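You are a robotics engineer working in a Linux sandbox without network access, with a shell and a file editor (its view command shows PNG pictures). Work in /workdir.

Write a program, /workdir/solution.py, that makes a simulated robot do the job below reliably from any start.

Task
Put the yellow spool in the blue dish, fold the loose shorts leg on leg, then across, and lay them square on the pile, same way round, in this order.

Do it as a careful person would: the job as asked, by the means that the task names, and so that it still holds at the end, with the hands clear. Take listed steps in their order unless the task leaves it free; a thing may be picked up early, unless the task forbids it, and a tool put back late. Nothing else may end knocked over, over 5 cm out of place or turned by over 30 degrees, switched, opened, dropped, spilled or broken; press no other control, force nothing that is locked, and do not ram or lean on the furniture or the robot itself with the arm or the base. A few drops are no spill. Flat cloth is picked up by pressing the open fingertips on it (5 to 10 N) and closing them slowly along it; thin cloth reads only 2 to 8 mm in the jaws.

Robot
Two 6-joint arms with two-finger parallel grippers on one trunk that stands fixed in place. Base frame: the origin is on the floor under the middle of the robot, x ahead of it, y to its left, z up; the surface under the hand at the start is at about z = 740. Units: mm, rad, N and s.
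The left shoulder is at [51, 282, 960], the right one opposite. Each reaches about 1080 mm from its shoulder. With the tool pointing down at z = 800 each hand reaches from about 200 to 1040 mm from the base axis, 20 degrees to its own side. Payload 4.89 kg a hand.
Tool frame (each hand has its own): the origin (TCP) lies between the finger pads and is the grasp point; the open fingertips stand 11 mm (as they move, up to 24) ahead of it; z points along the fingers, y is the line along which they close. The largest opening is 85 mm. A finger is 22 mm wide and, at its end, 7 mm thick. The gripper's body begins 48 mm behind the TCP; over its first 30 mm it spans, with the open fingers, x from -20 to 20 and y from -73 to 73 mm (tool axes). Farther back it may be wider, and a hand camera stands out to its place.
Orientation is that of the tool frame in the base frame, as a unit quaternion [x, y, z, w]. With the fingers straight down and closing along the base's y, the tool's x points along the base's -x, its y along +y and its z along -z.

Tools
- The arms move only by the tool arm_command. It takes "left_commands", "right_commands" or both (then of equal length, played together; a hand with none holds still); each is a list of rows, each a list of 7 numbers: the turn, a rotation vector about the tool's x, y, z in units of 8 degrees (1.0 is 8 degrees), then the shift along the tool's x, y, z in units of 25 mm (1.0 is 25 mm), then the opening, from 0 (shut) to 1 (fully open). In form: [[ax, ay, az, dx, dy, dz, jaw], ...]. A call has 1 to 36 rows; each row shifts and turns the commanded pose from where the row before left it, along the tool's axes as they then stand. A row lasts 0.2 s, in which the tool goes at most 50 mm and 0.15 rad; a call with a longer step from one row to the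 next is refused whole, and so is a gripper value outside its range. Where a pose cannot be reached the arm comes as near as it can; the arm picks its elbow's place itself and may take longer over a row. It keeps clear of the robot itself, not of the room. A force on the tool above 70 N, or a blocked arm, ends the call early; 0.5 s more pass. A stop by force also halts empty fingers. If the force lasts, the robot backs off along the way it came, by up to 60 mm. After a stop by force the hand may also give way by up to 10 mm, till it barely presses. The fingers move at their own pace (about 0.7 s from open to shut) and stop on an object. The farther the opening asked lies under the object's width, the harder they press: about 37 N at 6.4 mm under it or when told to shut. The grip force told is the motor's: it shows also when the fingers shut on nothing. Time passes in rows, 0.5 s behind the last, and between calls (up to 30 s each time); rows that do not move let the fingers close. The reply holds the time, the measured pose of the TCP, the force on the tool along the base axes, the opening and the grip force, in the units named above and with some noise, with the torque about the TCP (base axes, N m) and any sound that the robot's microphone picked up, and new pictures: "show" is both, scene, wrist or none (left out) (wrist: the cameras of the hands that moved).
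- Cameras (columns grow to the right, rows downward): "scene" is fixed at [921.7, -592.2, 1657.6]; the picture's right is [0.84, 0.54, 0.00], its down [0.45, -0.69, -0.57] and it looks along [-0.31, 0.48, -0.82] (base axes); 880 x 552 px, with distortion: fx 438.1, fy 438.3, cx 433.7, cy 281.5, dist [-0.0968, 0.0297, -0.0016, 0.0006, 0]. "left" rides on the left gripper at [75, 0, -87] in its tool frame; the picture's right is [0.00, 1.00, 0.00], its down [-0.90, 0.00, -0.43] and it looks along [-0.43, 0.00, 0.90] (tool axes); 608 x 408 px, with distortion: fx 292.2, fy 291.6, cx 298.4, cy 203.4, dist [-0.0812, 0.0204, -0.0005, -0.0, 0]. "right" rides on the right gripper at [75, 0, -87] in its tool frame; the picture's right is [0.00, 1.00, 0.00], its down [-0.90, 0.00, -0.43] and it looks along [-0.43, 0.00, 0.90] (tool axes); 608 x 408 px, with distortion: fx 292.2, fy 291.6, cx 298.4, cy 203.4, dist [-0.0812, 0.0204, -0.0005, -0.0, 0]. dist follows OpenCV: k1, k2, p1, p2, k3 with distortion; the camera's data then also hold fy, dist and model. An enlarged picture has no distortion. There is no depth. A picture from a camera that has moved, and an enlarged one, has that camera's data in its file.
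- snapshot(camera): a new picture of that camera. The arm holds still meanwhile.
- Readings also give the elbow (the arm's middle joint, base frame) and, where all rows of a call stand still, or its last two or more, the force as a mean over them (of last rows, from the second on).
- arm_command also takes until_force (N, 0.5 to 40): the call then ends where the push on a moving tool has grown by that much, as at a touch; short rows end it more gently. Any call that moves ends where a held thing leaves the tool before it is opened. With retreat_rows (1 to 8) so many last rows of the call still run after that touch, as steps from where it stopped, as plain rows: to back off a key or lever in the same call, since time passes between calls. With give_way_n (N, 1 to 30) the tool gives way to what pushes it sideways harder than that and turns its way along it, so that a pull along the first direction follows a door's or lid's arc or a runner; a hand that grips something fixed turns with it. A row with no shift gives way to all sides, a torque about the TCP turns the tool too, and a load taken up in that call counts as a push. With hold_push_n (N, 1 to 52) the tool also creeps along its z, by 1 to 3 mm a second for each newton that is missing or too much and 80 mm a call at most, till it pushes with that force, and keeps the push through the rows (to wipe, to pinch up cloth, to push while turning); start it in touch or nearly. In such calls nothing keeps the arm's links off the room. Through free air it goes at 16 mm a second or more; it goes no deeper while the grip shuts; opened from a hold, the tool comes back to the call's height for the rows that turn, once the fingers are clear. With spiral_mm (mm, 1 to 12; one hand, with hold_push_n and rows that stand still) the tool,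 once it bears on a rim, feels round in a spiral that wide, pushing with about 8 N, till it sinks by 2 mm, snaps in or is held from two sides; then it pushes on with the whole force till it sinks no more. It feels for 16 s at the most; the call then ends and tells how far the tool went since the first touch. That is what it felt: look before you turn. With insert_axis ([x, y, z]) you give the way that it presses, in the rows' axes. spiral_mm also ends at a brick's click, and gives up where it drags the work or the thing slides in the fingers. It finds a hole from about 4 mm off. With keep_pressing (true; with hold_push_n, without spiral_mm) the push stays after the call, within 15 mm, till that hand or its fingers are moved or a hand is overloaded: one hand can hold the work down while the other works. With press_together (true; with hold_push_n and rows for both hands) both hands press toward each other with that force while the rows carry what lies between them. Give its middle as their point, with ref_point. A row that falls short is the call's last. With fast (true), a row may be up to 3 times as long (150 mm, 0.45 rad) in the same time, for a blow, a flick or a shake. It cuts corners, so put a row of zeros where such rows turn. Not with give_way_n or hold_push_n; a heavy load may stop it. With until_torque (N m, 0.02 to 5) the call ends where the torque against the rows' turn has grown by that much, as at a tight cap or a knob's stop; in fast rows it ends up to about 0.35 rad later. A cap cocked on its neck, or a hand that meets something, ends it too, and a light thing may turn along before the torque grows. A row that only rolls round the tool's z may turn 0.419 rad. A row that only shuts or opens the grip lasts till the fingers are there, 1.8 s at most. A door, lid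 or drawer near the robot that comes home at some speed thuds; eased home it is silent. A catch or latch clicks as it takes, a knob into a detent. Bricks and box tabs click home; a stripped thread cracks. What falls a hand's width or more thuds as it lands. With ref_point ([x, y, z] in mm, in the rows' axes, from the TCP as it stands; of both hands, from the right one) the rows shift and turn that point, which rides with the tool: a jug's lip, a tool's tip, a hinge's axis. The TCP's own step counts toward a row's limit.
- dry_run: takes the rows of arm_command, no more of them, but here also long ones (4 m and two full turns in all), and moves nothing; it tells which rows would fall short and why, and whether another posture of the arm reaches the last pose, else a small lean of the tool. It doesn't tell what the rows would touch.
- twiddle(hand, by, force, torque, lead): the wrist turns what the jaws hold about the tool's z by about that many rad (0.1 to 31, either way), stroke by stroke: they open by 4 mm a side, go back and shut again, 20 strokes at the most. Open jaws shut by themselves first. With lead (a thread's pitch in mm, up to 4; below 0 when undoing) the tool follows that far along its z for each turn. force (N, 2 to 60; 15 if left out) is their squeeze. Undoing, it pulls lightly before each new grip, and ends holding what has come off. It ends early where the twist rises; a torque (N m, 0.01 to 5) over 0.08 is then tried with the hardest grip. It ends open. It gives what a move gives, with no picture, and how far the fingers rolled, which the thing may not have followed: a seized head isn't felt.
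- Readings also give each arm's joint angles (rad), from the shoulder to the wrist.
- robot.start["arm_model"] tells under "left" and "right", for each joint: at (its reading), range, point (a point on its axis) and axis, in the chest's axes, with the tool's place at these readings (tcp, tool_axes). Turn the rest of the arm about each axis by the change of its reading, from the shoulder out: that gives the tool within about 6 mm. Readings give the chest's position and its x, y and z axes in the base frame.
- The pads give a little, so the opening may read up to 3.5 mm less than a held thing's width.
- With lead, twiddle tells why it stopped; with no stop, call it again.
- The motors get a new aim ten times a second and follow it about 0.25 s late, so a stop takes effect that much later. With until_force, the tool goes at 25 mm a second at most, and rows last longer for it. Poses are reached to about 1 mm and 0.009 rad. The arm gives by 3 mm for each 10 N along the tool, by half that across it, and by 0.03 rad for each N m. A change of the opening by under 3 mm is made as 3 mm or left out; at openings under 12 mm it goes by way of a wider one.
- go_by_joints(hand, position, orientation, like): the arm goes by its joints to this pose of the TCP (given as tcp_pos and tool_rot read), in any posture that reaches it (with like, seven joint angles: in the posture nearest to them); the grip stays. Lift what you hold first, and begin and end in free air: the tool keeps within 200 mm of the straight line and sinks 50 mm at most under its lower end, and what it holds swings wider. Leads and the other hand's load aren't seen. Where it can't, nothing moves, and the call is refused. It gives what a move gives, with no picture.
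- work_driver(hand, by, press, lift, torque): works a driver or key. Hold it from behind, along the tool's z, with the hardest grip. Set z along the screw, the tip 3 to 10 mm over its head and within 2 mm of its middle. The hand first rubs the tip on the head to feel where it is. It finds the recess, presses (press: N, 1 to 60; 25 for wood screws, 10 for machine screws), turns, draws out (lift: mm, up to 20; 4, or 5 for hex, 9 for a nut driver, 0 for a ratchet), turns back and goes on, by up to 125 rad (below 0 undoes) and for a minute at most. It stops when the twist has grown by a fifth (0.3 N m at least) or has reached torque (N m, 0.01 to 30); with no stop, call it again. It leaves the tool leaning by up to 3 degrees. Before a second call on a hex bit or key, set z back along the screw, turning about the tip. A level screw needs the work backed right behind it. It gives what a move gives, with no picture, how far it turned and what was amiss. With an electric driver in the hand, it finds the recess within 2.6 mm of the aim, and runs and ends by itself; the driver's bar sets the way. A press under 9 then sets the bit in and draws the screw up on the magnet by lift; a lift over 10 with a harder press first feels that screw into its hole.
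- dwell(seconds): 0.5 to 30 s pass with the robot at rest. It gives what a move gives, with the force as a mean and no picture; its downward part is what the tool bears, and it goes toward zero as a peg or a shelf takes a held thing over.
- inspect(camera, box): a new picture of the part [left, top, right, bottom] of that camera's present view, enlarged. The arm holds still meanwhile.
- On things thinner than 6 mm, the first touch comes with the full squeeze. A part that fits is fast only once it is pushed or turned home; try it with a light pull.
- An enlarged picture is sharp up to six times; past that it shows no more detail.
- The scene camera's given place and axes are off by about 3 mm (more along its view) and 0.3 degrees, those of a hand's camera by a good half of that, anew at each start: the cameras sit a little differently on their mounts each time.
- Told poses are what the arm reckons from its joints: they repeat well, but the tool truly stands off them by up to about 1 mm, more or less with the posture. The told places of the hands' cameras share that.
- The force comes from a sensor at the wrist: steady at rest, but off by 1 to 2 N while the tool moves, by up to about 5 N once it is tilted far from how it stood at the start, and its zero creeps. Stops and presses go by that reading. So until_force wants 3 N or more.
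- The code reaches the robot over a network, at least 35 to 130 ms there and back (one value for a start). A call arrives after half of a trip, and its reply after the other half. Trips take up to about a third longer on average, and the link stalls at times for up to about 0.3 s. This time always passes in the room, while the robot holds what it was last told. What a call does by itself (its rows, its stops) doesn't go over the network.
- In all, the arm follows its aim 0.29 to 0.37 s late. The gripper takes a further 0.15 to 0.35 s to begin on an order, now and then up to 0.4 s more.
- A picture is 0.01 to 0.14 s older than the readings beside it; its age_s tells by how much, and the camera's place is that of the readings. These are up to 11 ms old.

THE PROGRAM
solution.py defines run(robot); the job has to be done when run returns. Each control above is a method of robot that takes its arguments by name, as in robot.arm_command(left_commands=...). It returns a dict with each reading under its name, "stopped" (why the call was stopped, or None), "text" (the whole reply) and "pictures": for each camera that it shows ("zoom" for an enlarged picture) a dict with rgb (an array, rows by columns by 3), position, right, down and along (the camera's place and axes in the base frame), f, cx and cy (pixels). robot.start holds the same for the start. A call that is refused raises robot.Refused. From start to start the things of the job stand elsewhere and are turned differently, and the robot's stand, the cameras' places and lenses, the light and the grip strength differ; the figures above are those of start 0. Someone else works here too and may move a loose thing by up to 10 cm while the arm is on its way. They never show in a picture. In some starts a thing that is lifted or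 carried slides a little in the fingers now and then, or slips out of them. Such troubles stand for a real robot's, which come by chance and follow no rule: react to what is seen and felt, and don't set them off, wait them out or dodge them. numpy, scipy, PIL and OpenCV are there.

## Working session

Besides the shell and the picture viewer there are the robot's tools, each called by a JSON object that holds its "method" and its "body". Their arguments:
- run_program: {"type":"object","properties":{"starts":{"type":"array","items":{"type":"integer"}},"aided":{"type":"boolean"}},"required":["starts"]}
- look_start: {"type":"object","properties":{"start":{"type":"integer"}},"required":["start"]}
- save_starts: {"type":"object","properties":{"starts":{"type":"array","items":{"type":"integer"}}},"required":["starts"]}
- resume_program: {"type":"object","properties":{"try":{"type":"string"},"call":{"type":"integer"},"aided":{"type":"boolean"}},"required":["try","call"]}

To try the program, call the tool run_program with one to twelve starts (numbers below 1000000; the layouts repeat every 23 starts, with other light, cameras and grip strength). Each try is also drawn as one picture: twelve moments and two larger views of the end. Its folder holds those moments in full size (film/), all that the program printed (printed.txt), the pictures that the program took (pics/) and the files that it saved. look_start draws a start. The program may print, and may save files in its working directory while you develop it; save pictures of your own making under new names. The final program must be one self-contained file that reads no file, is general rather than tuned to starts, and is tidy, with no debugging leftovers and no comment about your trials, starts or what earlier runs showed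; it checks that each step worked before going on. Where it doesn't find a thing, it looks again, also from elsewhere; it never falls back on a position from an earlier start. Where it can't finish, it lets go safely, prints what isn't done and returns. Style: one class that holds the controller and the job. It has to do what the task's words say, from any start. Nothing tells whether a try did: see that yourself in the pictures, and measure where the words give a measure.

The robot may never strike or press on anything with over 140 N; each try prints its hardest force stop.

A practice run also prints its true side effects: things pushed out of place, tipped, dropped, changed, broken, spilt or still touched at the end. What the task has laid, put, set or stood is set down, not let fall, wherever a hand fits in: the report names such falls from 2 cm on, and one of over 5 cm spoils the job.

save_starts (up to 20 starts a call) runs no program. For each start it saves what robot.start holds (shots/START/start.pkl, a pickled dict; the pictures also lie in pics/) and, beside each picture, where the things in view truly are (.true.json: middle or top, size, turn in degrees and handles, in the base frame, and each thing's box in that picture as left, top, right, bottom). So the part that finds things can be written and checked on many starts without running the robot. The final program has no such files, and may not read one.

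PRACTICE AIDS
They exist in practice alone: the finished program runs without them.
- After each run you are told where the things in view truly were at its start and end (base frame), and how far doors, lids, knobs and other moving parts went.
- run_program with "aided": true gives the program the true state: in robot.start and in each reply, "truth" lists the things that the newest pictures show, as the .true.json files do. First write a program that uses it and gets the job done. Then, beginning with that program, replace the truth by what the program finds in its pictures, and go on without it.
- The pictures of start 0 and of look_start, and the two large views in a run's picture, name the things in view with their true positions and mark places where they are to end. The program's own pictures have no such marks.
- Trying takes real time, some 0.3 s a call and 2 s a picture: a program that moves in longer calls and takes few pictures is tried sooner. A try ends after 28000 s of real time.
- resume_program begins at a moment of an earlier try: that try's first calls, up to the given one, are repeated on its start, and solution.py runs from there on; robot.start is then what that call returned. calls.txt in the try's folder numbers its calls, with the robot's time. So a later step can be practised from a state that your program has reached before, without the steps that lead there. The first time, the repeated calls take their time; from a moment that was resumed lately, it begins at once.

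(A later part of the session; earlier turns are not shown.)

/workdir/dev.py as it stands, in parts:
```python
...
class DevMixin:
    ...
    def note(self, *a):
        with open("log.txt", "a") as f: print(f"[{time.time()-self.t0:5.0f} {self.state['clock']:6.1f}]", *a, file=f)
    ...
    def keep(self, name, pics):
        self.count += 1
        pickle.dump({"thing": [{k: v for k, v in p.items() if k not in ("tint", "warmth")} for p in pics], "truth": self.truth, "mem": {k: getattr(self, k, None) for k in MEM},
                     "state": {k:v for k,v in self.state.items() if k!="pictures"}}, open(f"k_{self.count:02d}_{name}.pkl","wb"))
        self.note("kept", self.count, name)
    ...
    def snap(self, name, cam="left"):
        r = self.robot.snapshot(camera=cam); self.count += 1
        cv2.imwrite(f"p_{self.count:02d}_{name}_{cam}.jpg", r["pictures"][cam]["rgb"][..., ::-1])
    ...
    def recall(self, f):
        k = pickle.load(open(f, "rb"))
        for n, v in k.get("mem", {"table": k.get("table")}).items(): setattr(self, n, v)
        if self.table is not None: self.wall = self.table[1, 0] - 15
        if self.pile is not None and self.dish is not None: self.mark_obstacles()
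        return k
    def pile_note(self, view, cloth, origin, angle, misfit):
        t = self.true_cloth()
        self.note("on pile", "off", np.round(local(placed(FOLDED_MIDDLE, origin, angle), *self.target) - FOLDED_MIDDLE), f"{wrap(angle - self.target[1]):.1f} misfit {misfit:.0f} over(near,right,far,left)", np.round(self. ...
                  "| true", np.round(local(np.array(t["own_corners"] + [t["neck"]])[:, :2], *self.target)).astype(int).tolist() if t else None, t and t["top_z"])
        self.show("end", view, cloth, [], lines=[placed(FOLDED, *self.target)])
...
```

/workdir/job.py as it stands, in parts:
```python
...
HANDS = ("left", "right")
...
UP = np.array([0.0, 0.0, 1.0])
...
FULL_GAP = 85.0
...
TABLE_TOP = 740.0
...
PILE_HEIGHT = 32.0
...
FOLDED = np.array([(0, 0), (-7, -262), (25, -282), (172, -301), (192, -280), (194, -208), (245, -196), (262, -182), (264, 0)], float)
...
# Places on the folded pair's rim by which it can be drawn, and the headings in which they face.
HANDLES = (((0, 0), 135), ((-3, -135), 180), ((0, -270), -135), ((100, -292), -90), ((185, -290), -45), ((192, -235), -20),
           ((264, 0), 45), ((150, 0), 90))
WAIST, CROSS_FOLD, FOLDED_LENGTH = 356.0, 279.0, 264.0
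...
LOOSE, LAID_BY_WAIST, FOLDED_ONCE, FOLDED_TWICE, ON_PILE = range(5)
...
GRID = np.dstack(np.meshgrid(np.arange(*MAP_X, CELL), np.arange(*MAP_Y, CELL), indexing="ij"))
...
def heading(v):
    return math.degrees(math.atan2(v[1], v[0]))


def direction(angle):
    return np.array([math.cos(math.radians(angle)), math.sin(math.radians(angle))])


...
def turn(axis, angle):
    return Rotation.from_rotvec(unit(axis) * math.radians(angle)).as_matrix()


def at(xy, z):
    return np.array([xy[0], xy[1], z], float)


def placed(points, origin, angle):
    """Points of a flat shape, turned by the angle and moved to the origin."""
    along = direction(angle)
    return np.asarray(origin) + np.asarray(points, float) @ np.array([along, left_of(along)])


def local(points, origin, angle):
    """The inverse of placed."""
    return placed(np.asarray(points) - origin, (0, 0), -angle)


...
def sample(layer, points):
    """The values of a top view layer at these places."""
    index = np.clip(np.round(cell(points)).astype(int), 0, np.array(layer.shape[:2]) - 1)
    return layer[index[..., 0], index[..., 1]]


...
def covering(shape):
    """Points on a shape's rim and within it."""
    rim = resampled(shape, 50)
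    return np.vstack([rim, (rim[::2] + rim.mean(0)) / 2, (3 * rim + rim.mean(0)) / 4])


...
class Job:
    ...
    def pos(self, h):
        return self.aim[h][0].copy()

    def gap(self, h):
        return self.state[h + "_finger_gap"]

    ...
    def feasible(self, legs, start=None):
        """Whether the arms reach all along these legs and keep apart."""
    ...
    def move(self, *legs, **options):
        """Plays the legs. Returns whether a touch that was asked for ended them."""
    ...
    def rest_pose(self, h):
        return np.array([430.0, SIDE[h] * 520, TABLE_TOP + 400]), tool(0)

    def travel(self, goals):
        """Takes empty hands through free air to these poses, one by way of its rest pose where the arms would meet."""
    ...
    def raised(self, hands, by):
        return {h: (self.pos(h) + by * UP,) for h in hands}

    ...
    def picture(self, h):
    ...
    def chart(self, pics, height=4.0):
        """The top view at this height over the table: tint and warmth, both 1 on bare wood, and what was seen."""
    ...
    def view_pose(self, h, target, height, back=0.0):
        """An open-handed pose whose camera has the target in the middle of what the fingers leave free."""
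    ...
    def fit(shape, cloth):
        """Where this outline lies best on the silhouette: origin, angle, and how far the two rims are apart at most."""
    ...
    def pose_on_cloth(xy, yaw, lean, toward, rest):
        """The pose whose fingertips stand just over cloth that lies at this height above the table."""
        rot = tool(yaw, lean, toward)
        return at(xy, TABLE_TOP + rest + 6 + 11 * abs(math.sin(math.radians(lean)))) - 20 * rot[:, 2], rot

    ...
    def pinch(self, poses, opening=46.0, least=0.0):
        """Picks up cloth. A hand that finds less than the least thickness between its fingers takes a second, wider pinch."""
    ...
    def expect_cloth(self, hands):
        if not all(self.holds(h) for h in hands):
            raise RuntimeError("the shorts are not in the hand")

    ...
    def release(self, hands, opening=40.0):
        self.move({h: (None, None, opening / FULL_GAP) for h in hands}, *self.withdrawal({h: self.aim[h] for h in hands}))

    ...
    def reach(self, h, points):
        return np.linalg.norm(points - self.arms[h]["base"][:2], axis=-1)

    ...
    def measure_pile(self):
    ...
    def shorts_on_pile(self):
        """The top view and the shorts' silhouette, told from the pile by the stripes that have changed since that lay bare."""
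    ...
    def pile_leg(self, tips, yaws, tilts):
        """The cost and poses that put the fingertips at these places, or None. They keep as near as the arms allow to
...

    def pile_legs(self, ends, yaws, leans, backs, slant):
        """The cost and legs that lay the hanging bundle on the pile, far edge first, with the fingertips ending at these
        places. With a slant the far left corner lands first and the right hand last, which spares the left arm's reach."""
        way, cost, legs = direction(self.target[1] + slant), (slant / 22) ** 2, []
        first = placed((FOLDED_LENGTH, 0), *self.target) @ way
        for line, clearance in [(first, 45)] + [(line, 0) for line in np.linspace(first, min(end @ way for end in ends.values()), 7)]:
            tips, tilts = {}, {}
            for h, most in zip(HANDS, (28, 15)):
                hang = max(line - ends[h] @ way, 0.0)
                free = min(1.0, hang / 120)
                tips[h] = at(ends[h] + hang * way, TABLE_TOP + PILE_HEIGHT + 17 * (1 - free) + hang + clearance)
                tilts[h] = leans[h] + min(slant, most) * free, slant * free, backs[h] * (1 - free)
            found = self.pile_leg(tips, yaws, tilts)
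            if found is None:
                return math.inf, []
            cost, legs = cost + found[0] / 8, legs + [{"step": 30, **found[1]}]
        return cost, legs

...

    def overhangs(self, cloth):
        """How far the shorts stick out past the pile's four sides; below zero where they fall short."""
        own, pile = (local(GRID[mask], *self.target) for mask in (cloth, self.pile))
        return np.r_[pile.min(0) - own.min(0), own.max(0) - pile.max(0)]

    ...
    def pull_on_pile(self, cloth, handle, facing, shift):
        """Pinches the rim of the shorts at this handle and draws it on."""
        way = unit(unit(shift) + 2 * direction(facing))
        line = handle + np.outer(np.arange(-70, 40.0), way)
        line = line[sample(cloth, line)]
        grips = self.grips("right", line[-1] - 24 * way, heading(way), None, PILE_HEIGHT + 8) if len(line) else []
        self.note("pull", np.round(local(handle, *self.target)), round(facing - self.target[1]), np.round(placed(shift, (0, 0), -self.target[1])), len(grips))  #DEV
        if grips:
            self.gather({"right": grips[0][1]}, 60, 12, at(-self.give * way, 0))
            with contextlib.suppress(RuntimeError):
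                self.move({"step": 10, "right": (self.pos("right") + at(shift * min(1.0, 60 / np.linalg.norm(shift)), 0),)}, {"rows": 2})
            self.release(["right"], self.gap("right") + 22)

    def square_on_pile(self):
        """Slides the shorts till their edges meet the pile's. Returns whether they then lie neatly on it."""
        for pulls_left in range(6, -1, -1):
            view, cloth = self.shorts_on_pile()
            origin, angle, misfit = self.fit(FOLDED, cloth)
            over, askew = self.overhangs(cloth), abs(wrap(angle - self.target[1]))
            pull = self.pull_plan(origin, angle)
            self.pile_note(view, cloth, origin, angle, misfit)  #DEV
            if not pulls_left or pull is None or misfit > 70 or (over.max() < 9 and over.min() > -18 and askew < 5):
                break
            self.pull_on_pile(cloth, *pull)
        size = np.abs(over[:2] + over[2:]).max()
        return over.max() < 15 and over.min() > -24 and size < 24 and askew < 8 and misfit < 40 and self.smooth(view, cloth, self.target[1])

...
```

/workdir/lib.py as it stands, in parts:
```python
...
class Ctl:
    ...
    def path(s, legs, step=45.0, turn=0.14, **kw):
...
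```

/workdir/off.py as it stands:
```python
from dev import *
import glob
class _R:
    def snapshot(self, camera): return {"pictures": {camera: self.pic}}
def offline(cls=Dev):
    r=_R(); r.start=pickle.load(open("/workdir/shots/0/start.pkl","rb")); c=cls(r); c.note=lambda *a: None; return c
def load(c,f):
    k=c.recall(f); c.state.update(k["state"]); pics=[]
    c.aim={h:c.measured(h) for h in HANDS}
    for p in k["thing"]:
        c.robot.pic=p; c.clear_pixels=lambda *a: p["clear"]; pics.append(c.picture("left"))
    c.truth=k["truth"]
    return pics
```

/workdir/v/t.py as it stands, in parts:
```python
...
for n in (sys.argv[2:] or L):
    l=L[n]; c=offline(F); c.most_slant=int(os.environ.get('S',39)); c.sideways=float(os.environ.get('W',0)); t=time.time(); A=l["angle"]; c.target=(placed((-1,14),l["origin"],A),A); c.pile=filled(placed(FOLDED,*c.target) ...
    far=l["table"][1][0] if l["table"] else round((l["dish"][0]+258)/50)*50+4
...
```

```bash
cd /workdir; for s in 140 186 155 163; do echo == $s; grep -A200 "pile plan" runs/029_start$s/log.txt | grep -E "pull|hold_push|on pile" | cut -c1-170 | head -16; done; python3 v/p.py 380 runs/029_start140 runs/029_start186 runs/029_start155 runs/029_start163 >/dev/null 2>&1
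```

```text
== 140
[ 2126  239.0]  cmd 9 {'hold_push_n': 8.0} L[533, 121, 770] g7.0 F[-2.1, 1.1, 9.3] R[524, -108, 776] g7.0 F[-0.5, 0.0, 11.0] miss 7  
[ 2697  269.2] on pile off [-44.   6.] 8.3 misfit 19 over(near,right,far,left) [ 52. -17. -40.  15.] area 67968.0 | true [[118, -203], [157, -237], [220, -146], [196, -16
[ 2697  269.2] pull [198.  25.] 53 [ 58. -15.] 16
[ 2786  276.9]  cmd 8 {'hold_push_n': 8.0} R[716, -575, 801] g8.5 F[-3.4, -2.2, 16.6] miss 6  
[ 2899  286.4] on pile off [-22.   6.] -1.2 misfit 36 over(near,right,far,left) [ 22. -18. -16.   8.] area 69368.0 | true [[118, -204], [157, -237], [252, -161], [236, -1
[ 2899  286.4] pull [ 168. -230.] -21 [22. -4.] 16
[ 2960  293.1]  cmd 8 {'hold_push_n': 8.0} R[618, -767, 805] g3.3 F[1.8, -3.0, 7.8] miss 2  
[ 3044  301.5] on pile off [-18.   3.] 3.6 misfit 37 over(near,right,far,left) [23. -9. -6.  5.] area 68880.0 | true [[122, -203], [165, -238], [254, -161], [242, -173], 
[ 3044  301.5] pull [238.  12.] 49 [23. -8.] 16
[ 3138  310.1]  cmd 8 {'hold_push_n': 8.0} R[728, -597, 802] g8.1 F[-1.3, 0.3, 14.4] miss 5  
[ 3211  319.2] on pile off [-9.  2.] -0.5 misfit 43 over(near,right,far,left) [ 15. -10.   1.   3.] area 69388.0 | true [[123, -204], [164, -239], [270, -163], [261, -177
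[ 3211  319.2] pull [ 182. -233.] -20 [ 9. -2.] 16
[ 3282  327.0]  cmd 8 {'hold_push_n': 8.0} R[620, -768, 805] g5.5 F[-2.0, 2.5, 11.4] miss 2  
[ 3342  335.8] on pile off [-5. -1.] -0.1 misfit 40 over(near,right,far,left) [ 16. -11.   1.  -0.] area 68636.0 | true [[122, -203], [162, -235], [268, -166], [261, -180
[ 3430  348.8]  cmd 9 {'hold_push_n': 8.0} R[572, -695, 806] g6.7 F[0.3, 0.0, 8.3] miss 4  
[ 3677  383.2]  cmd 8 {'hold_push_n': 8.0} L[473, 174, 770] g8.5 F[-0.1, -0.3, 9.2] miss 5  
== 186
[ 3451  389.0]  cmd 9 {'hold_push_n': 8.0} L[532, 117, 772] g9.2 F[4.5, 0.5, 11.0] R[527, -113, 775] g8.5 F[0.2, 0.4, 10.5] miss 6  
[ 3778  416.6] on pile off [-29.  54.] 1.8 misfit 29 over(near,right,far,left) [ 27. -77. -21.  51.] area 66600.0 | true [[139, -171], [162, -198], [230, -92], [221, -116
[ 3778  416.6] pull [ 166. -178.] -18 [ 25. -56.] 16
[ 3833  423.5]  cmd 8 {'hold_push_n': 8.0} R[648, -720, 800] g3.9 F[0.5, 3.4, 10.0] miss 6  
[ 3915  432.9] on pile off [-19.  33.] 1.9 misfit 21 over(near,right,far,left) [ 21. -32. -13.  34.] area 71832.0 | true [[135, -176], [179, -241], [253, -101], [241, -13
[ 3915  432.9] pull [ 176. -200.] -18 [ 16. -35.] 16
[ 3952  439.1]  cmd 8 {'hold_push_n': 8.0} R[658, -754, 799] g4.4 F[2.5, -0.2, 7.9] miss 7  
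[ 4022  448.6] on pile off [-15.  27.] 3.1 misfit 26 over(near,right,far,left) [ 19. -16.  -4.  32.] area 74628.0 | true [[137, -179], [175, -260], [259, -101], [246, -13
[ 4022  448.6] pull [ 182. -204.] -17 [ 14. -29.] 16
[ 4083  456.0]  cmd 8 {'hold_push_n': 8.0} R[655, -752, 800] g3.2 F[2.4, 3.4, 7.3] miss 6  
[ 4151  464.5] on pile off [-1. 14.] 2.5 misfit 24 over(near,right,far,left) [10. -4.  8. 24.] area 75508.0 | true [[137, -182], [175, -270], [277, -132], [260, -163], [2
[ 4151  464.5] pull [ 190. -273.] -42 [ -7. -17.] 16
    self.pull_on_pile(cloth, *pull)
  File "/workdir/job.py", line 1225, in pull_on_pile
    self.move({"rows": 2}, {"rows": max(6, int(max(opening.values()) / 10)), **shut}, hold_push_n=PINCH_PUSH)
== 155
[ 2001  224.7]  cmd 9 {'hold_push_n': 8.0} L[556, 270, 773] g8.1 F[-1.9, 1.7, 13.5] R[552, 38, 773] g8.1 F[1.0, 1.0, 9.0] miss 4  
[ 2509  253.3] on pile off [-22.   2.] 3.1 misfit 17 over(near,right,far,left) [ 24. -15. -27.   5.] area 67572.0 | true [[155, -198], [174, -270], [237, -172], [233, -17
[ 2509  253.3] pull [234.  10.] 48 [25. -4.] 13
[ 2597  261.7]  cmd 8 {'hold_push_n': 8.0} R[880, -449, 801] g8.7 F[-2.3, -1.3, 13.8] miss 5  
[ 2678  270.1] on pile off [-11.   5.] -0.5 misfit 28 over(near,right,far,left) [ 11. -15.  -5.   4.] area 69016.0 | true [[155, -198], [174, -270], [242, -175], [253, -1
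[ 2678  270.1] pull [ 180. -231.] -20 [11. -5.] 16
[ 2762  276.8]  cmd 8 {'hold_push_n': 8.0} R[779, -630, 805] g7.6 F[1.5, 0.1, 10.6] miss 1  
[ 2849  285.4] on pile off [-9.  1.] 1.9 misfit 26 over(near,right,far,left) [10. -9. -3. -1.] area 67772.0 | true [[159, -204], [184, -258], [242, -181], [259, -176], [2
[ 2849  285.4] pull [251.   5.] 47 [12. -5.] 15
[ 2935  294.2]  cmd 8 {'hold_push_n': 8.0} R[877, -456, 801] g7.3 F[3.1, -1.0, 14.1] miss 5  
[ 3004  302.6] on pile off [-4.  1.] 0.3 misfit 30 over(near,right,far,left) [  2. -10.   6.  -1.] area 67052.0 | true [[159, -204], [184, -259], [248, -180], [266, -176]
== 163
[ 2145  240.6]  cmd 9 {'hold_push_n': 8.0} L[538, 123, 771] g8.0 F[-3.4, 0.7, 10.1] R[531, -105, 773] g10.4 F[0.0, 2.0, 9.6] miss 7  
[ 2671  270.5] on pile off [-30.  -2.] 2.9 misfit 54 over(near,right,far,left) [ 25. -19. -37.   1.] area 62132.0 | true [[130, -216], [164, -223], [229, -167], [212, -17
[ 2671  270.5] pull [226.   5.] 48 [34. -5.] 16
[ 2732  277.7]  cmd 8 {'hold_push_n': 8.0} R[740, -604, 800] g10.4 F[-4.3, 1.0, 15.1] miss 7  
[ 2820  287.2] on pile off [-16.   4.] -2.3 misfit 57 over(near,right,far,left) [  9. -23. -13.   6.] area 63720.0 | true [[130, -216], [164, -224], [245, -172], [233, -1
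[ 2820  287.2] pull [ 172. -234.] -22 [18. -4.] 16
[ 2874  293.7]  cmd 8 {'hold_push_n': 8.0} R[611, -761, 804] g6.5 F[0.1, -0.2, 9.1] miss 2  
[ 2953  302.6] on pile off [-11.   0.] 0.6 misfit 56 over(near,right,far,left) [  4. -17. -13.   0.] area 61728.0 | true [[133, -220], [161, -217], [241, -176], [237, -18
[ 3070  315.9]  cmd 9 {'hold_push_n': 8.0} R[565, -687, 809] g10.1 F[-2.8, 0.9, 10.6] miss 2  
[ 3406  358.0]  cmd 8 {'hold_push_n': 8.0} L[572, 11, 772] g8.0 F[1.1, -1.7, 7.8] miss 6  
[ 3698  387.3]  cmd 8 {'hold_push_n': 8.0} R[433, 395, 765] g8.7 F[-4.0, -1.9, 6.9] miss 6  
[ 3914  410.5]  cmd 8 {'hold_push_n': 8.0} L[418, -55, 765] g6.5 F[1.0, 0.5, 7.3] miss 1  
[ 4135  443.4]  cmd 8 {'hold_push_n': 8.0} L[532, 213, 766] g4.0 F[1.0, -1.2, 7.1] miss 4  
```

View /workdir/v/s.jpg

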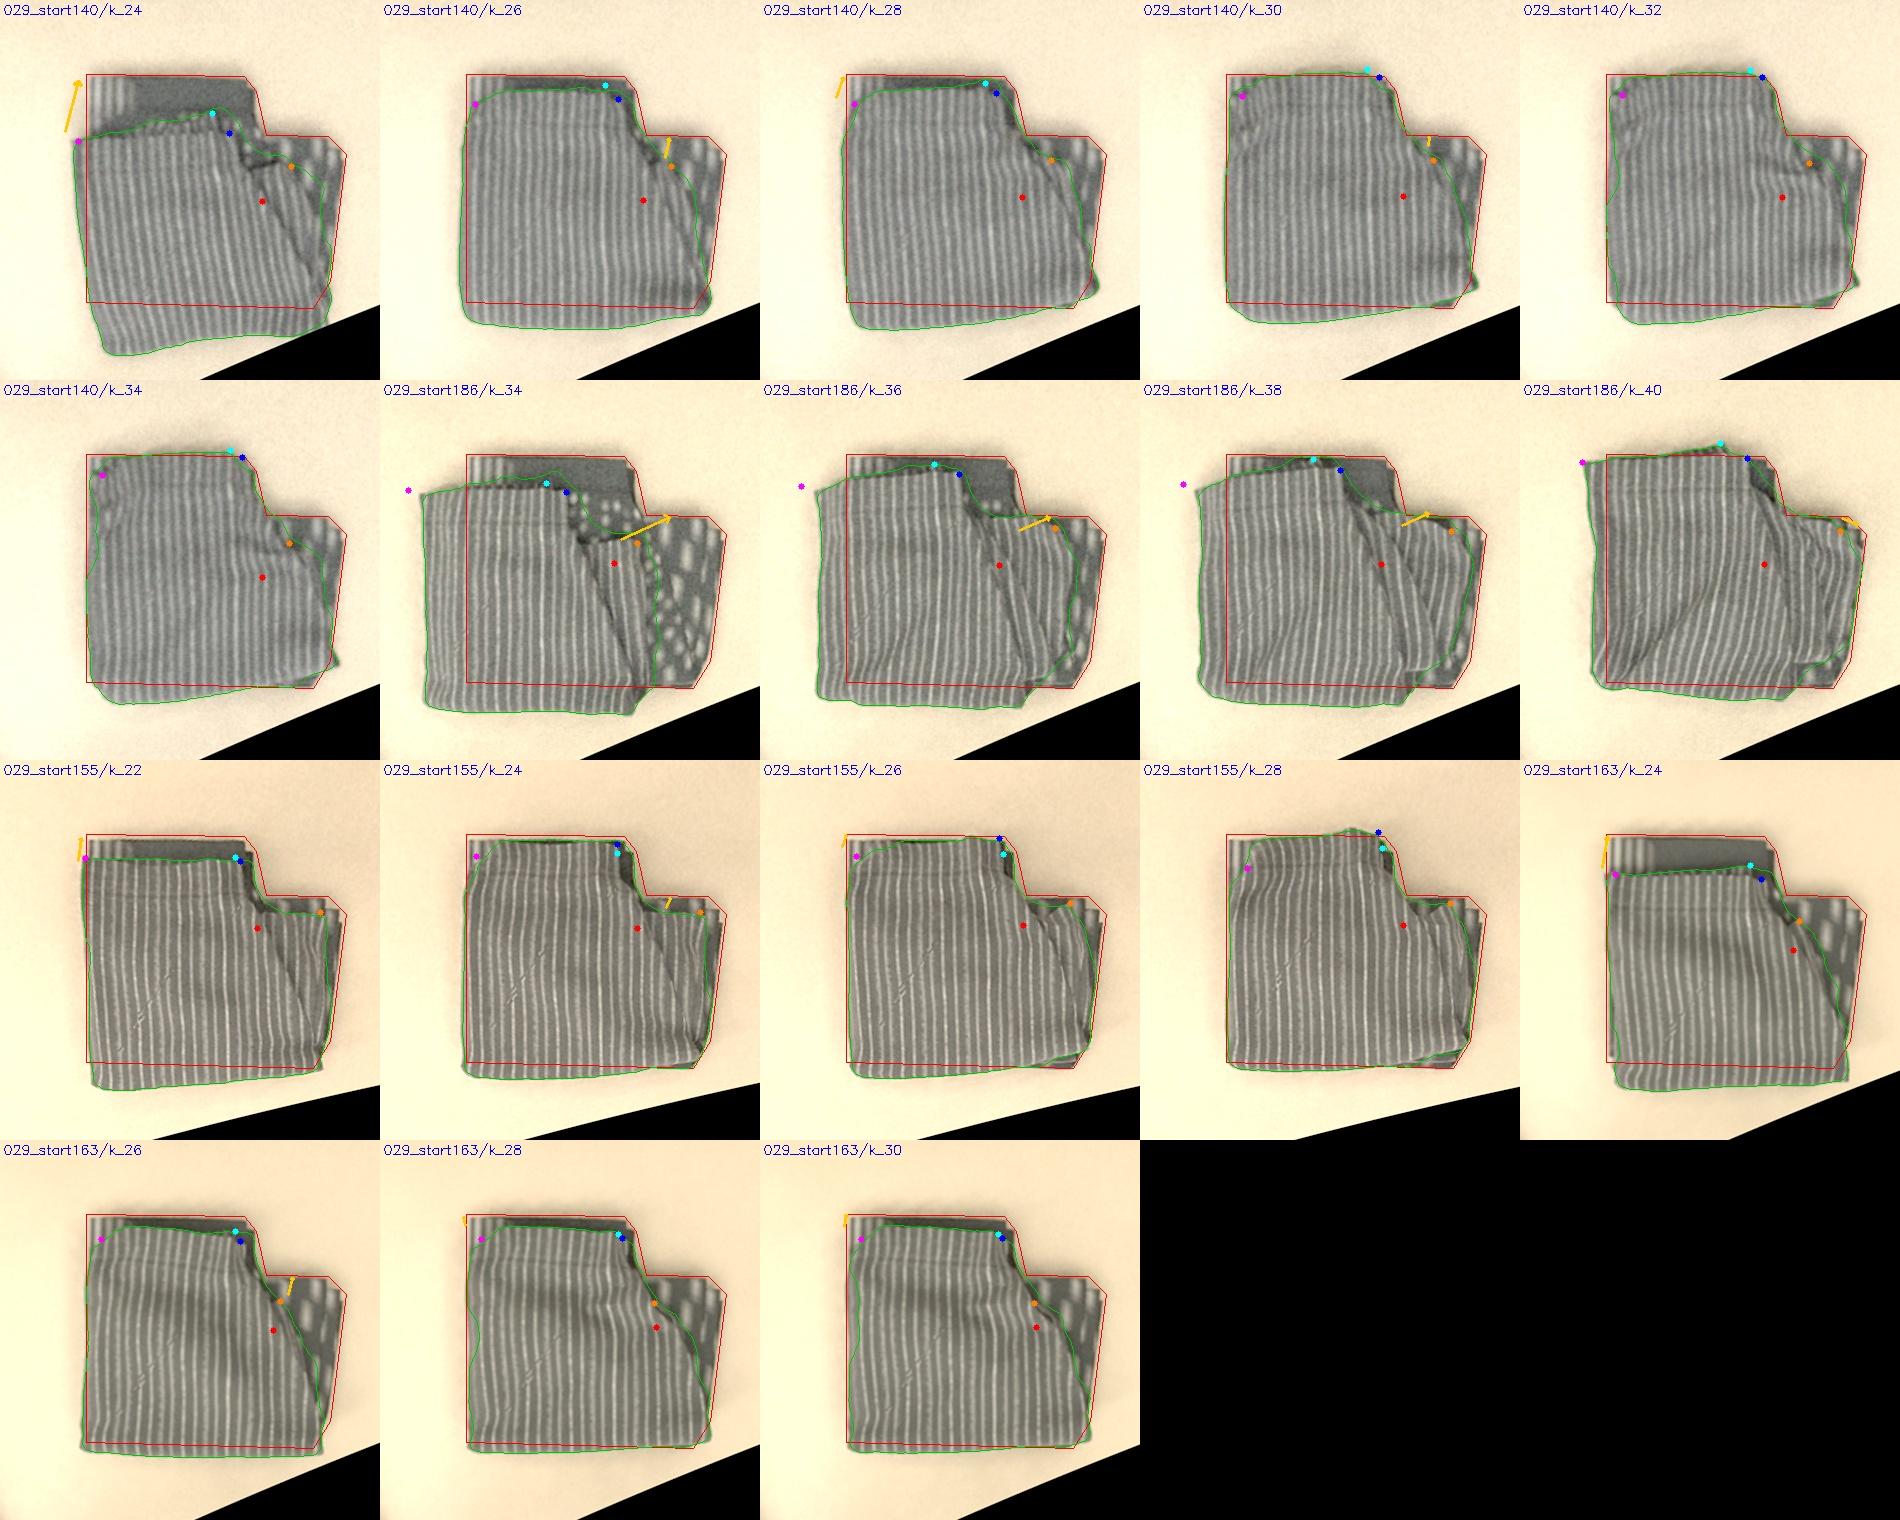

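```bash
cd /workdir; cp job.py v/job_029b.py; python3 - <<'E'
s=open('job.py').read()
a=s.index("    def pile_legs(self"); b=s.index("    def overhangs(self")
new='''    def pile_legs(self, ends, yaws, leans, backs, slant, aside, short):
        """The cost and legs that lay the hanging bundle down, far edge first, and bring the fingertips to these places.
        Two things spare the left arm's reach. With a slant the far left corner lands first and the right hand last.
        And the bundle can land aside, to the left, to be drawn on from there till it is only so far short."""
        way, leftward, cost, legs = direction(self.target[1] + slant), direction(self.target[1] + 90), 0.0, []
        first, last = placed((FOLDED_LENGTH, 0), *self.target) @ way, min(end @ way for end in ends.values())
        stations = [(first, 45, aside, 30)] + [(line, 0, aside, 30) for line in np.linspace(first, last, 7)]
        stations += [(last, 0, shift, 10) for shift in np.linspace(aside, short, math.ceil((aside - short) / 30) + 1)[1:]]
        for line, clearance, shift, step in stations:
            tips, tilts = {}, {}
            for h, most in zip(HANDS, (28, 15)):
                hang = max(line - ends[h] @ way, 0.0)
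                free = min(1.0, hang / 120)
                tips[h] = at(ends[h] + hang * way + shift * leftward, TABLE_TOP + PILE_HEIGHT + 17 * (1 - free) + hang + clearance)
                tilts[h] = leans[h] + min(slant, most) * free, slant * free, backs[h] * (1 - free)
            found = self.pile_leg(tips, yaws, tilts)
            if found is None:
                return math.inf, []
            cost, legs = cost + found[0] / len(stations), legs + [{"step": step, **found[1]}]
        return cost, legs

    def pile_plan(self, spots, angle, ends, short):
        """The grips at these spots of a bundle that lies at this angle, the legs that carry it and those that lay it; or None."""
        best, ahead, right = (math.inf, None), at(direction(self.target[1]), 0), at(direction(self.target[1] - 90), 0)
        asides = [aside for aside in range(short, 200, 12) if aside == short or self.clear_of_dish(placed(covering(FOLDED) + (0, aside), *self.target))]
        ways = sorted(((slant / 22) ** 2 + (aside / self.aside_cost) ** 2, slant, aside) for slant in range(0, 46, 5) for aside in asides)
        for yaws in ({"left": 0, "right": 0}, {"left": 0, "right": 180}):
            tips = {h: at(ends[h], TABLE_TOP + PILE_HEIGHT + 17) - short * right for h in HANDS}
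            landing = self.pile_leg(tips, yaws, {"left": (20, 0, 20), "right": (-12, 0, 20)})
            if landing is None:
                continue
            leans = {h: np.clip(math.degrees(math.asin(rot[:, 2] @ right)), -26, 32) for h, (_, rot) in landing[1].items()}
            backs = {h: min(heading((-rot[2, 2], rot[:, 2] @ ahead)), 20) for h, (_, rot) in landing[1].items()}
            grips = {h: self.pose_on_cloth(spots[h], angle - 90 + yaws[h], leans[h], angle - 90, 8) for h in HANDS}
            lift = [{"step": 40, **{h: (p + at(run * direction(angle), rise), rot) for h, (p, rot) in grips.items()}} for run, rise in ((60, 115), (130, 315))]
            for least, slant, aside in ways:
                if least > best[0]:
                    break
                cost, legs = self.pile_legs(ends, yaws, leans, backs, slant, aside, short)
                if least + cost < best[0] and self.feasible(lift + legs, grips):
                    best = least + cost, (grips, lift + legs[:1] + [{"rows": 3}], legs[1:])
                    self.chosen = slant, aside, short, round(least + cost, 1), yaws["right"], [(round(leans[h]), round(backs[h])) for h in HANDS], [[round(math.degrees(math.acos(-leg[h][1][2, 2]))) for leg in legs] for h in HANDS]  #DEV
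            if best[1]:
                break
        return best[1]

    def clear_of_dish(self, points):
        return not np.all(np.abs(local(points, *self.dish)) < (75, 65), axis=1).any()

    def lay_on_pile(self, cloth, origin, angle):
        """Takes the bundle by both ends of its cross fold, lets it hang and lays it on the pile.
        Where the left hand can't quite reach its place, the right one draws the fold the rest of the way."""
        self.measure_pile()
        spots = {}
        for h, across in zip(HANDS, (-20, -240)):
            line = placed([(u, across) for u in np.arange(-60, 100, 1.0)], origin, angle)
            spots[h] = line[sample(cloth, line)][0] + 26 * direction(angle)
        ends = {h: placed((along, local(spots[h], origin, angle)[1] - 2), *self.target) for h, along in zip(HANDS, (31, 23))}
        for short in range(0, 121, 10):
            plan = self.pile_plan(spots, angle, ends, short)
            if plan:
                break
        else:
            return False
        grips, carry, down = plan
        self.note("pile plan", self.chosen, self.target, ends)  #DEV
        self.pinch(grips, 75)
        self.move(*carry)
        self.snap("carried", "scene")  #DEV
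        self.expect_cloth(HANDS)
        self.stage = ON_PILE
        self.move(*down)
        (p, rot), leftward = self.aim["left"], direction(self.target[1] + 90)
        ways = [[{"left": (None, None, (self.gap("left") + 25) / FULL_GAP)}, {"step": 20, "left": (p - 40 * rot[:, 2] + at(ahead / 4 * direction(angle), 5),)},
                 {"left": (p - 40 * rot[:, 2] + at(150 * leftward + ahead * direction(angle), 70),)}, {"left": self.rest_pose("left")}] for ahead in (0, 40, 80)]
        self.move(*next((legs for legs in ways if self.feasible(legs)), ways[1]))
        self.move({"step": 8, "right": (self.pos("right") - at(short * leftward, 0),)})
        self.release(["right"], self.gap("right") + 25)
        return True

'''
s=s[:a]+new+s[b:]
s=s.replace("((185, -290), -45), ((192, -235), -20),\n           ((264, 0), 45)","((185, -290), -45), ((262, -182), -25),\n           ((264, 0), 45)")
s=s.replace("at(-self.give * way, 0)","at(-12 * way, 0)")
s=s.replace("(over.max() < 9 and over.min() > -18 and askew < 5)","(over.max() < 10 and over.min() > -19 and askew < 5)")
open('job.py','w').write(s)
t=open('v/t.py').read()
t=t.replace("c.most_slant=int(os.environ.get('S',39)); c.sideways=float(os.environ.get('W',0));","c.aside_cost=float(os.environ.get('X',110));")
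open('v/t.py','w').write(t)
E
grep -n "HANDLES =" -A2 job.py; for X in 70 140; do echo X=$X; X=$X python3 v/t.py pile 2 17 22 10 7 11 14 | grep -E "pile plan|ERR|INF|  t " | cut -c1-200; done
```

```text
41:HANDLES = (((0, 0), 135), ((-3, -135), 180), ((0, -270), -135), ((100, -292), -90), ((185, -290), -45), ((262, -182), -25),
42-           ((264, 0), 45), ((150, 0), 90))
43-WAIST, CROSS_FOLD, FOLDED_LENGTH = 356.0, 279.0, 264.0
X=70
     pile plan (45, 114, 30, 7.5, 0, [(32, 20), (-12, 20)], [[70, 70, 60, 52, 39, 37, 37, 37, 45, 45, 55], [16, 3, 3, 3, 3, 3, 10, 23, 23, 23, 23]]) (array([ 579.5, -510.4]), -23.0) {'left': array([ 5
  t 1.3
     pile plan (45, 36, 0, 5.1, 0, [(28, 20), (-12, 20)], [[64, 64, 56, 48, 43, 41, 41, 41, 43, 43], [30, 23, 11, 3, 3, 3, 10, 23, 23, 23]]) (array([ 696.5, -386.6]), -14.0) {'left': array([ 721.2, -4
  t 1.4
     pile plan (35, 30, 30, 3.3, 0, [(32, 20), (-12, 20)], [[68, 60, 60, 56, 52, 51, 51, 51], [16, 11, 3, 3, 3, 3, 10, 23]]) (array([ 583.4, -514.5]), -2.0) {'left': array([ 613.6, -537.6]), 'right': 
  t 0.3
     pile plan (15, 30, 30, 1.1, 0, [(32, -8), (-12, 20)], [[55, 47, 47, 47, 42, 44, 49, 49], [3, 3, 3, 3, 3, 4, 13, 13]]) (array([ 323. , -626.5]), 9.0) {'left': array([ 357.1, -643.4]), 'right': arr
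  t 31.6
     pile plan (25, 32, 20, 1.8, 0, [(32, 20), (-12, 20)], [[65, 65, 57, 56, 47, 45, 44, 44, 51], [3, 3, 3, 3, 3, 3, 11, 23, 23]]) (array([ 455.7, -569.7]), -1.0) {'left': array([ 486.3, -592.3]), 'ri
  t 0.6
     pile plan (35, 48, 0, 3.4, 0, [(28, 20), (-12, 20)], [[74, 65, 56, 52, 41, 34, 34, 34, 34, 34], [3, 3, 3, 3, 3, 3, 10, 23, 23, 23]]) (array([ 539.9, -455.7]), -21.0) {'left': array([ 560.9, -487.
  t 0.9
     pile plan (25, 12, 0, 1.5, 0, [(20, 20), (-12, 20)], [[60, 61, 45, 44, 36, 29, 28, 28, 28], [3, 3, 3, 3, 3, 3, 11, 23, 23]]) (array([ 513.3, -455.1]), -8.0) {'left': array([ 540.9, -481.2]), 'rig
  t 0.8
X=140
     pile plan (45, 114, 30, 5.5, 0, [(32, 20), (-12, 20)], [[70, 70, 60, 52, 39, 37, 37, 37, 45, 45, 55], [16, 3, 3, 3, 3, 3, 10, 23, 23, 23, 23]]) (array([ 579.5, -510.4]), -23.0) {'left': array([ 5
  t 2.0
     pile plan (40, 96, 0, 4.6, 0, [(28, 20), (-12, 20)], [[66, 66, 56, 50, 38, 34, 34, 34, 34, 34, 43, 43], [30, 37, 16, 3, 3, 3, 10, 23, 23, 23, 23, 23]]) (array([ 696.5, -386.6]), -14.0) {'left': a
  t 2.8
     pile plan (35, 30, 30, 3.1, 0, [(32, 20), (-12, 20)], [[68, 60, 60, 56, 52, 51, 51, 51], [16, 11, 3, 3, 3, 3, 10, 23]]) (array([ 583.4, -514.5]), -2.0) {'left': array([ 613.6, -537.6]), 'right': 
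  t 0.3
     pile plan (10, 54, 30, 0.9, 0, [(32, -8), (-12, 20)], [[58, 50, 42, 42, 40, 36, 49, 45, 49], [2, 2, 2, 2, 2, 6, 14, 23, 13]]) (array([ 323. , -626.5]), 9.0) {'left': array([ 357.1, -643.4]), 'rig
  t 35.9
     pile plan (15, 104, 20, 1.3, 0, [(32, 20), (-12, 20)], [[63, 52, 47, 47, 44, 40, 37, 37, 37, 37, 51], [3, 3, 3, 3, 3, 4, 13, 23, 23, 23, 23]]) (array([ 455.7, -569.7]), -1.0) {'left': array([ 486
  t 1.7
     pile plan (35, 60, 0, 2.9, 0, [(28, 20), (-12, 20)], [[65, 65, 56, 52, 41, 34, 34, 34, 34, 34], [3, 3, 3, 3, 3, 3, 10, 23, 23, 23]]) (array([ 539.9, -455.7]), -21.0) {'left': array([ 560.9, -487.
  t 1.0
     pile plan (20, 48, 0, 1.2, 0, [(20, 20), (-12, 20)], [[62, 54, 48, 40, 34, 29, 28, 28, 28, 28], [3, 3, 3, 3, 3, 3, 12, 23, 23, 23]]) (array([ 513.3, -455.1]), -8.0) {'left': array([ 540.9, -481.2
  t 0.7
```

```bash
cd /workdir; grep -n -B3 -A3 " 26[0-9]\.\| 27[0-1]\." runs/029_start140/calls.txt | cut -c1-120 | head -30; ls runs/029_start140/k_*pile*; grep -A14 "pile plan" runs/029_start140/log.txt | cut -c1-200
```

```text
111-111 247.0 s snapshot
112-112 251.7 s arm_command
113-113 258.5 s arm_command
114:114 261.0 s arm_command
115:115 264.0 s arm_command
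116:116 267.6 s arm_command
117:117 269.2 s dwell
118:118 269.3 s snapshot
119-119 272.4 s arm_command
120-120 273.7 s arm_command
121-121 276.9 s arm_command
runs/029_start140/k_22_pile.pkl
runs/029_start140/k_24_pile.pkl
runs/029_start140/k_26_pile.pkl
runs/029_start140/k_28_pile.pkl
runs/029_start140/k_30_pile.pkl
runs/029_start140/k_32_pile.pkl
runs/029_start140/k_34_pile.pkl
runs/029_start140/k_35_pile.pkl
[ 1973  223.8] pile plan [-35.  72.] (4.0, 39, 0, [(28, 20), (-12, 20)], [[68, 68, 56, 48, 37, 34, 34, 34], [3, 3, 3, 3, 3, 3, 11, 23]]) (array([ 577.9, -510.9]), -22.97773208063774) {'left': array([ 
[ 1981  231.6]  cmd 15  L[534, 125, 843] g74.0 F[-1.2, 1.0, 1.8] R[523, -109, 843] g74.7 F[-0.6, -1.1, 0.2] miss 4  
[ 1988  233.0]  cmd 3  L[533, 125, 773] g74.0 F[-1.2, 0.6, 2.4] R[524, -110, 773] g75.1 F[-1.5, -1.4, 0.2] miss 4  
[ 2126  239.0]  cmd 9 {'hold_push_n': 8.0} L[533, 121, 770] g7.0 F[-2.1, 1.1, 9.3] R[524, -108, 776] g7.0 F[-0.5, 0.0, 11.0] miss 7  
[ 2153  240.1]  cmd 2  L[533, 121, 797] g6.3 F[-1.1, 0.9, 1.2] R[524, -108, 801] g6.7 F[-1.0, -0.7, -0.2] miss 5  
[ 2300  246.9]  cmd 30  L[755, -404, 992] g6.3 F[-3.0, 4.3, 2.1] R[813, -577, 1149] g6.7 F[0.1, -0.7, -2.3] miss 8  
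[ 2418  251.7]  cmd 20  L[593, -456, 799] g5.9 F[-1.7, 1.8, 2.5] R[497, -668, 806] g7.0 F[2.8, -0.2, 6.0] miss 6  
[ 2570  258.5]  cmd 27  L[433, 518, 1139] g31.1 F[-0.3, 0.0, -0.3] miss 4  
[ 2630  261.0]  cmd 9  R[469, -733, 805] g6.7 F[-0.1, 0.8, 4.3] miss 3  
[ 2686  264.0]  cmd 4  R[456, -736, 882] g31.4 F[-1.6, -2.7, 0.2] miss 2  
[ 2694  267.6]  cmd 14  L[433, 518, 1140] g31.1 F[0.4, 0.0, -0.3] R[698, -687, 1196] g84.7 F[-0.4, -0.8, -0.6] miss 6  
[ 2697  269.2] kept 24 pile
[ 2697  269.2] on pile off [-44.   6.] 8.3 misfit 19 over(near,right,far,left) [ 52. -17. -40.  15.] area 67968.0 | true [[118, -203], [157, -237], [220, -146], [196, -165], [186, 9]] 812.0
[ 2697  269.2] truth end [[607.0, -744.0, 774.0], [630.0, -791.0, 776.0], [723.0, -731.0, 781.0], [694.0, -739.0, 786.0]] [753.0, -575.0, 806.0] 0.28 812.0
[ 2697  269.2] pull [198.  25.] 53 [ 58. -15.] 16
```

```bash
cd /workdir; cat > exp.py <<'E'
from dev import *
class X(Dev):
    cap = 9000
    def setup(self, run, bare, now):
        k = self.recall(f"/workdir/runs/{run}/{now}")
        b = pickle.load(open(f"/workdir/runs/{run}/{bare}", "rb"))["thing"][0]
        class R:
            def snapshot(s, camera): return {"pictures": {camera: b}}
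        robot, self.robot, cp = self.robot, R(), self.clear_pixels
        self.clear_pixels = lambda *a: b["clear"]
        pic = self.picture("right"); self.robot = robot; del self.clear_pixels
        self.bare_pile = self.chart([pic], PILE_HEIGHT + 12); self.keep("pile", [pic])
        self.pile_view = self.view_pose("right", GRID[self.pile].mean(0), 560); self.stage = ON_PILE
    def look(self):
        view, cloth = self.shorts_on_pile()
        origin, angle, misfit = self.fit(FOLDED, cloth)
        self.pile_note(view, cloth, origin, angle, misfit)
        return cloth, origin, angle
    def slide(self, uv, closing, shift, spin=0, opening=70, push=6):
        xy = placed(uv, *self.target); shift = placed(shift, (0, 0), self.target[1])
        p, rot = self.grips("right", xy, closing + self.target[1], None, PILE_HEIGHT + 16)[0][1]
        self.note("pull slide", uv, closing, shift, spin)
        self.travel({"right": (p + 60 * UP, rot, opening / FULL_GAP)})
        self.move({"step": 25, "right": (p,)})
        self.move({"rows": 2}, {"step": 6, "right": (p + at(shift, 0), turn(UP, spin) @ rot)}, {"rows": 1}, hold_push_n=push)
        self.move({"step": 20, **self.raised(["right"], 50)})
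E
cat > solution.py <<'E'
import sys, traceback
sys.path.insert(0, "/workdir")
from exp import *
def run(robot):
    j = X(robot)
    try:
        j.setup("029_start140", "k_22_pile.pkl", "k_24_pile.pkl")
        j.slide((115, -115), 90, (44, -6), -8)
        j.look()
        j.slide((170, -110), 90, (15, 0), 0, push=3)
        j.look()
    except Exception as e:
        j.note("CRASH", traceback.format_exc()); print("crash", repr(e))
E
python3 - <<'E'
import sys; sys.path.insert(0,'/workdir')
from off import *
from exp import X
import os; os.chdir('/tmp')
j=offline(X); j.setup("029_start140", "k_22_pile.pkl", "k_24_pile.pkl"); print(j.target, j.grips("right", placed((115,-115),*j.target), 90+j.target[1], None, 48)[0][:2])
E
```

```text
(array([ 577.9, -510.9]), -22.97773208063774) (0.0030980949524541754, (array([ 638.8, -661.7,  814. ]), array([[-0.9,  0.4,  0. ],
       [ 0.4,  0.9,  0. ],
       [ 0. ,  0. , -1. ]])))
```

{"method": "resume_program", "body": {"try": "029_start140", "call": 116, "aided": true}}

```text
start 140: the program ran to its end; ended at 292 s after 14 calls; force stops 0; side effects: none; picture: runs/030_start140/film.png
truly, at the start (base frame, mm): yellow spool middle [468.0, -125.0, 758.0], turned -155.0 degrees; fold dish top [535.0, -300.0, 744.0], turned 5.0 degrees; loose pinstripe shorts middle [568.0, 206.0, 776.0], its own corners (two of the hem, then the upper outer ends) [[520.0, 222.0, 741.0], [515.0, 104.0, 741.0], [624.0, 83.0, 744.0], [659.0, 229.0, 742.0]], the middle of its top edge [582.0, 129.0, 741.0], 18% lying open; blue dish middle [535.0, -300.0, 751.0], turned 5.0 degrees
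truly, at the end (base frame, mm): yellow spool middle [533.0, -300.0, 762.0], turned 5.0 degrees; fold dish top [535.0, -300.0, 744.0], turned 5.0 degrees; loose pinstripe shorts middle [590.0, -649.0, 779.0], its own corners (two of the hem, then the upper outer ends) [[607.0, -745.0, 774.0], [630.0, -791.0, 776.0], [727.0, -731.0, 774.0], [710.0, -741.0, 780.0]], the middle of its top edge [762.0, -575.0, 799.0], 28% lying open; folded pinstripe shorts middle [642.0, -701.0, 764.0], turned -113.0 degrees
```

```bash
cd /workdir; cut -c1-220 runs/030_start140/log.txt; python3 v/p.py 380 runs/030_start140 2>&1 | tail -3
```

```text
[ 1461  267.6] kept 1 pile
[ 1461  267.6] pull slide (115, -115) 90 [ 38.2 -22.7] -8
[ 1463  269.8]  cmd 7  R[639, -663, 875] g69.9 F[0.5, -1.2, 0.5] miss 2  
[ 1468  271.2]  cmd 3  R[640, -663, 814] g69.9 F[0.6, -0.8, -0.4] miss 2  
[ 1496  274.1]  cmd 11 {'hold_push_n': 6} R[677, -686, 795] g70.3 F[-2.7, 0.2, 2.3] miss 19  
[ 1507  275.5]  cmd 3  R[677, -686, 844] g69.9 F[0.4, -1.3, -0.9] miss 1  
[ 1513  277.9]  cmd 8  L[430, 520, 1140] g31.1 F[0.3, -1.0, -0.4] R[696, -685, 1201] g85.1 F[0.8, 0.0, 0.0] miss 1  
[ 1516  279.6] kept 2 pile
[ 1516  279.6] on pile off [-41.   6.] 8.3 misfit 35 over(near,right,far,left) [ 48. -17. -42.  15.] area 66244.0 | true [[118, -204], [157, -237], [224, -145], [211, -160], [195, 13]] 811.0
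[ 1516  279.6] truth end [[607.0, -745.0, 774.0], [630.0, -791.0, 776.0], [727.0, -732.0, 774.0], [710.0, -741.0, 780.0]] [762.0, -575.0, 799.0] 0.28 811.0
[ 1516  279.6] pull slide (170, -110) 90 [13.8 -5.9] 0
[ 1519  282.8]  cmd 7  R[692, -679, 873] g69.2 F[-0.6, -1.1, 0.2] miss 1  
[ 1523  284.2]  cmd 3  R[692, -679, 813] g69.2 F[-0.6, -0.7, 0.7] miss 1  
[ 1537  286.1]  cmd 6 {'hold_push_n': 3} R[706, -685, 806] g69.2 F[0.1, -1.4, -0.1] miss 8  
[ 1547  287.4]  cmd 3  R[706, -685, 857] g69.2 F[-0.2, -1.0, -0.8] miss 1  
[ 1550  289.9]  cmd 8  L[430, 520, 1140] g31.1 F[-0.2, -0.2, -0.4] R[696, -684, 1202] g85.1 F[0.3, -0.5, -0.7] miss 1  
[ 1554  291.5] kept 4 pile
[ 1554  291.5] on pile off [-42.   6.] 7.3 misfit 30 over(near,right,far,left) [ 48. -18. -41.  14.] area 66632.0 | true [[118, -204], [157, -237], [223, -144], [211, -160], [195, 13]] 811.0
[ 1554  291.5] truth end [[607.0, -745.0, 774.0], [630.0, -791.0, 776.0], [727.0, -731.0, 774.0], [710.0, -741.0, 780.0]] [762.0, -575.0, 799.0] 0.28 811.0
    tint = view["tint"]
           ~~~~^^^^^^^^
TypeError: 'NoneType' object is not subscriptable
```

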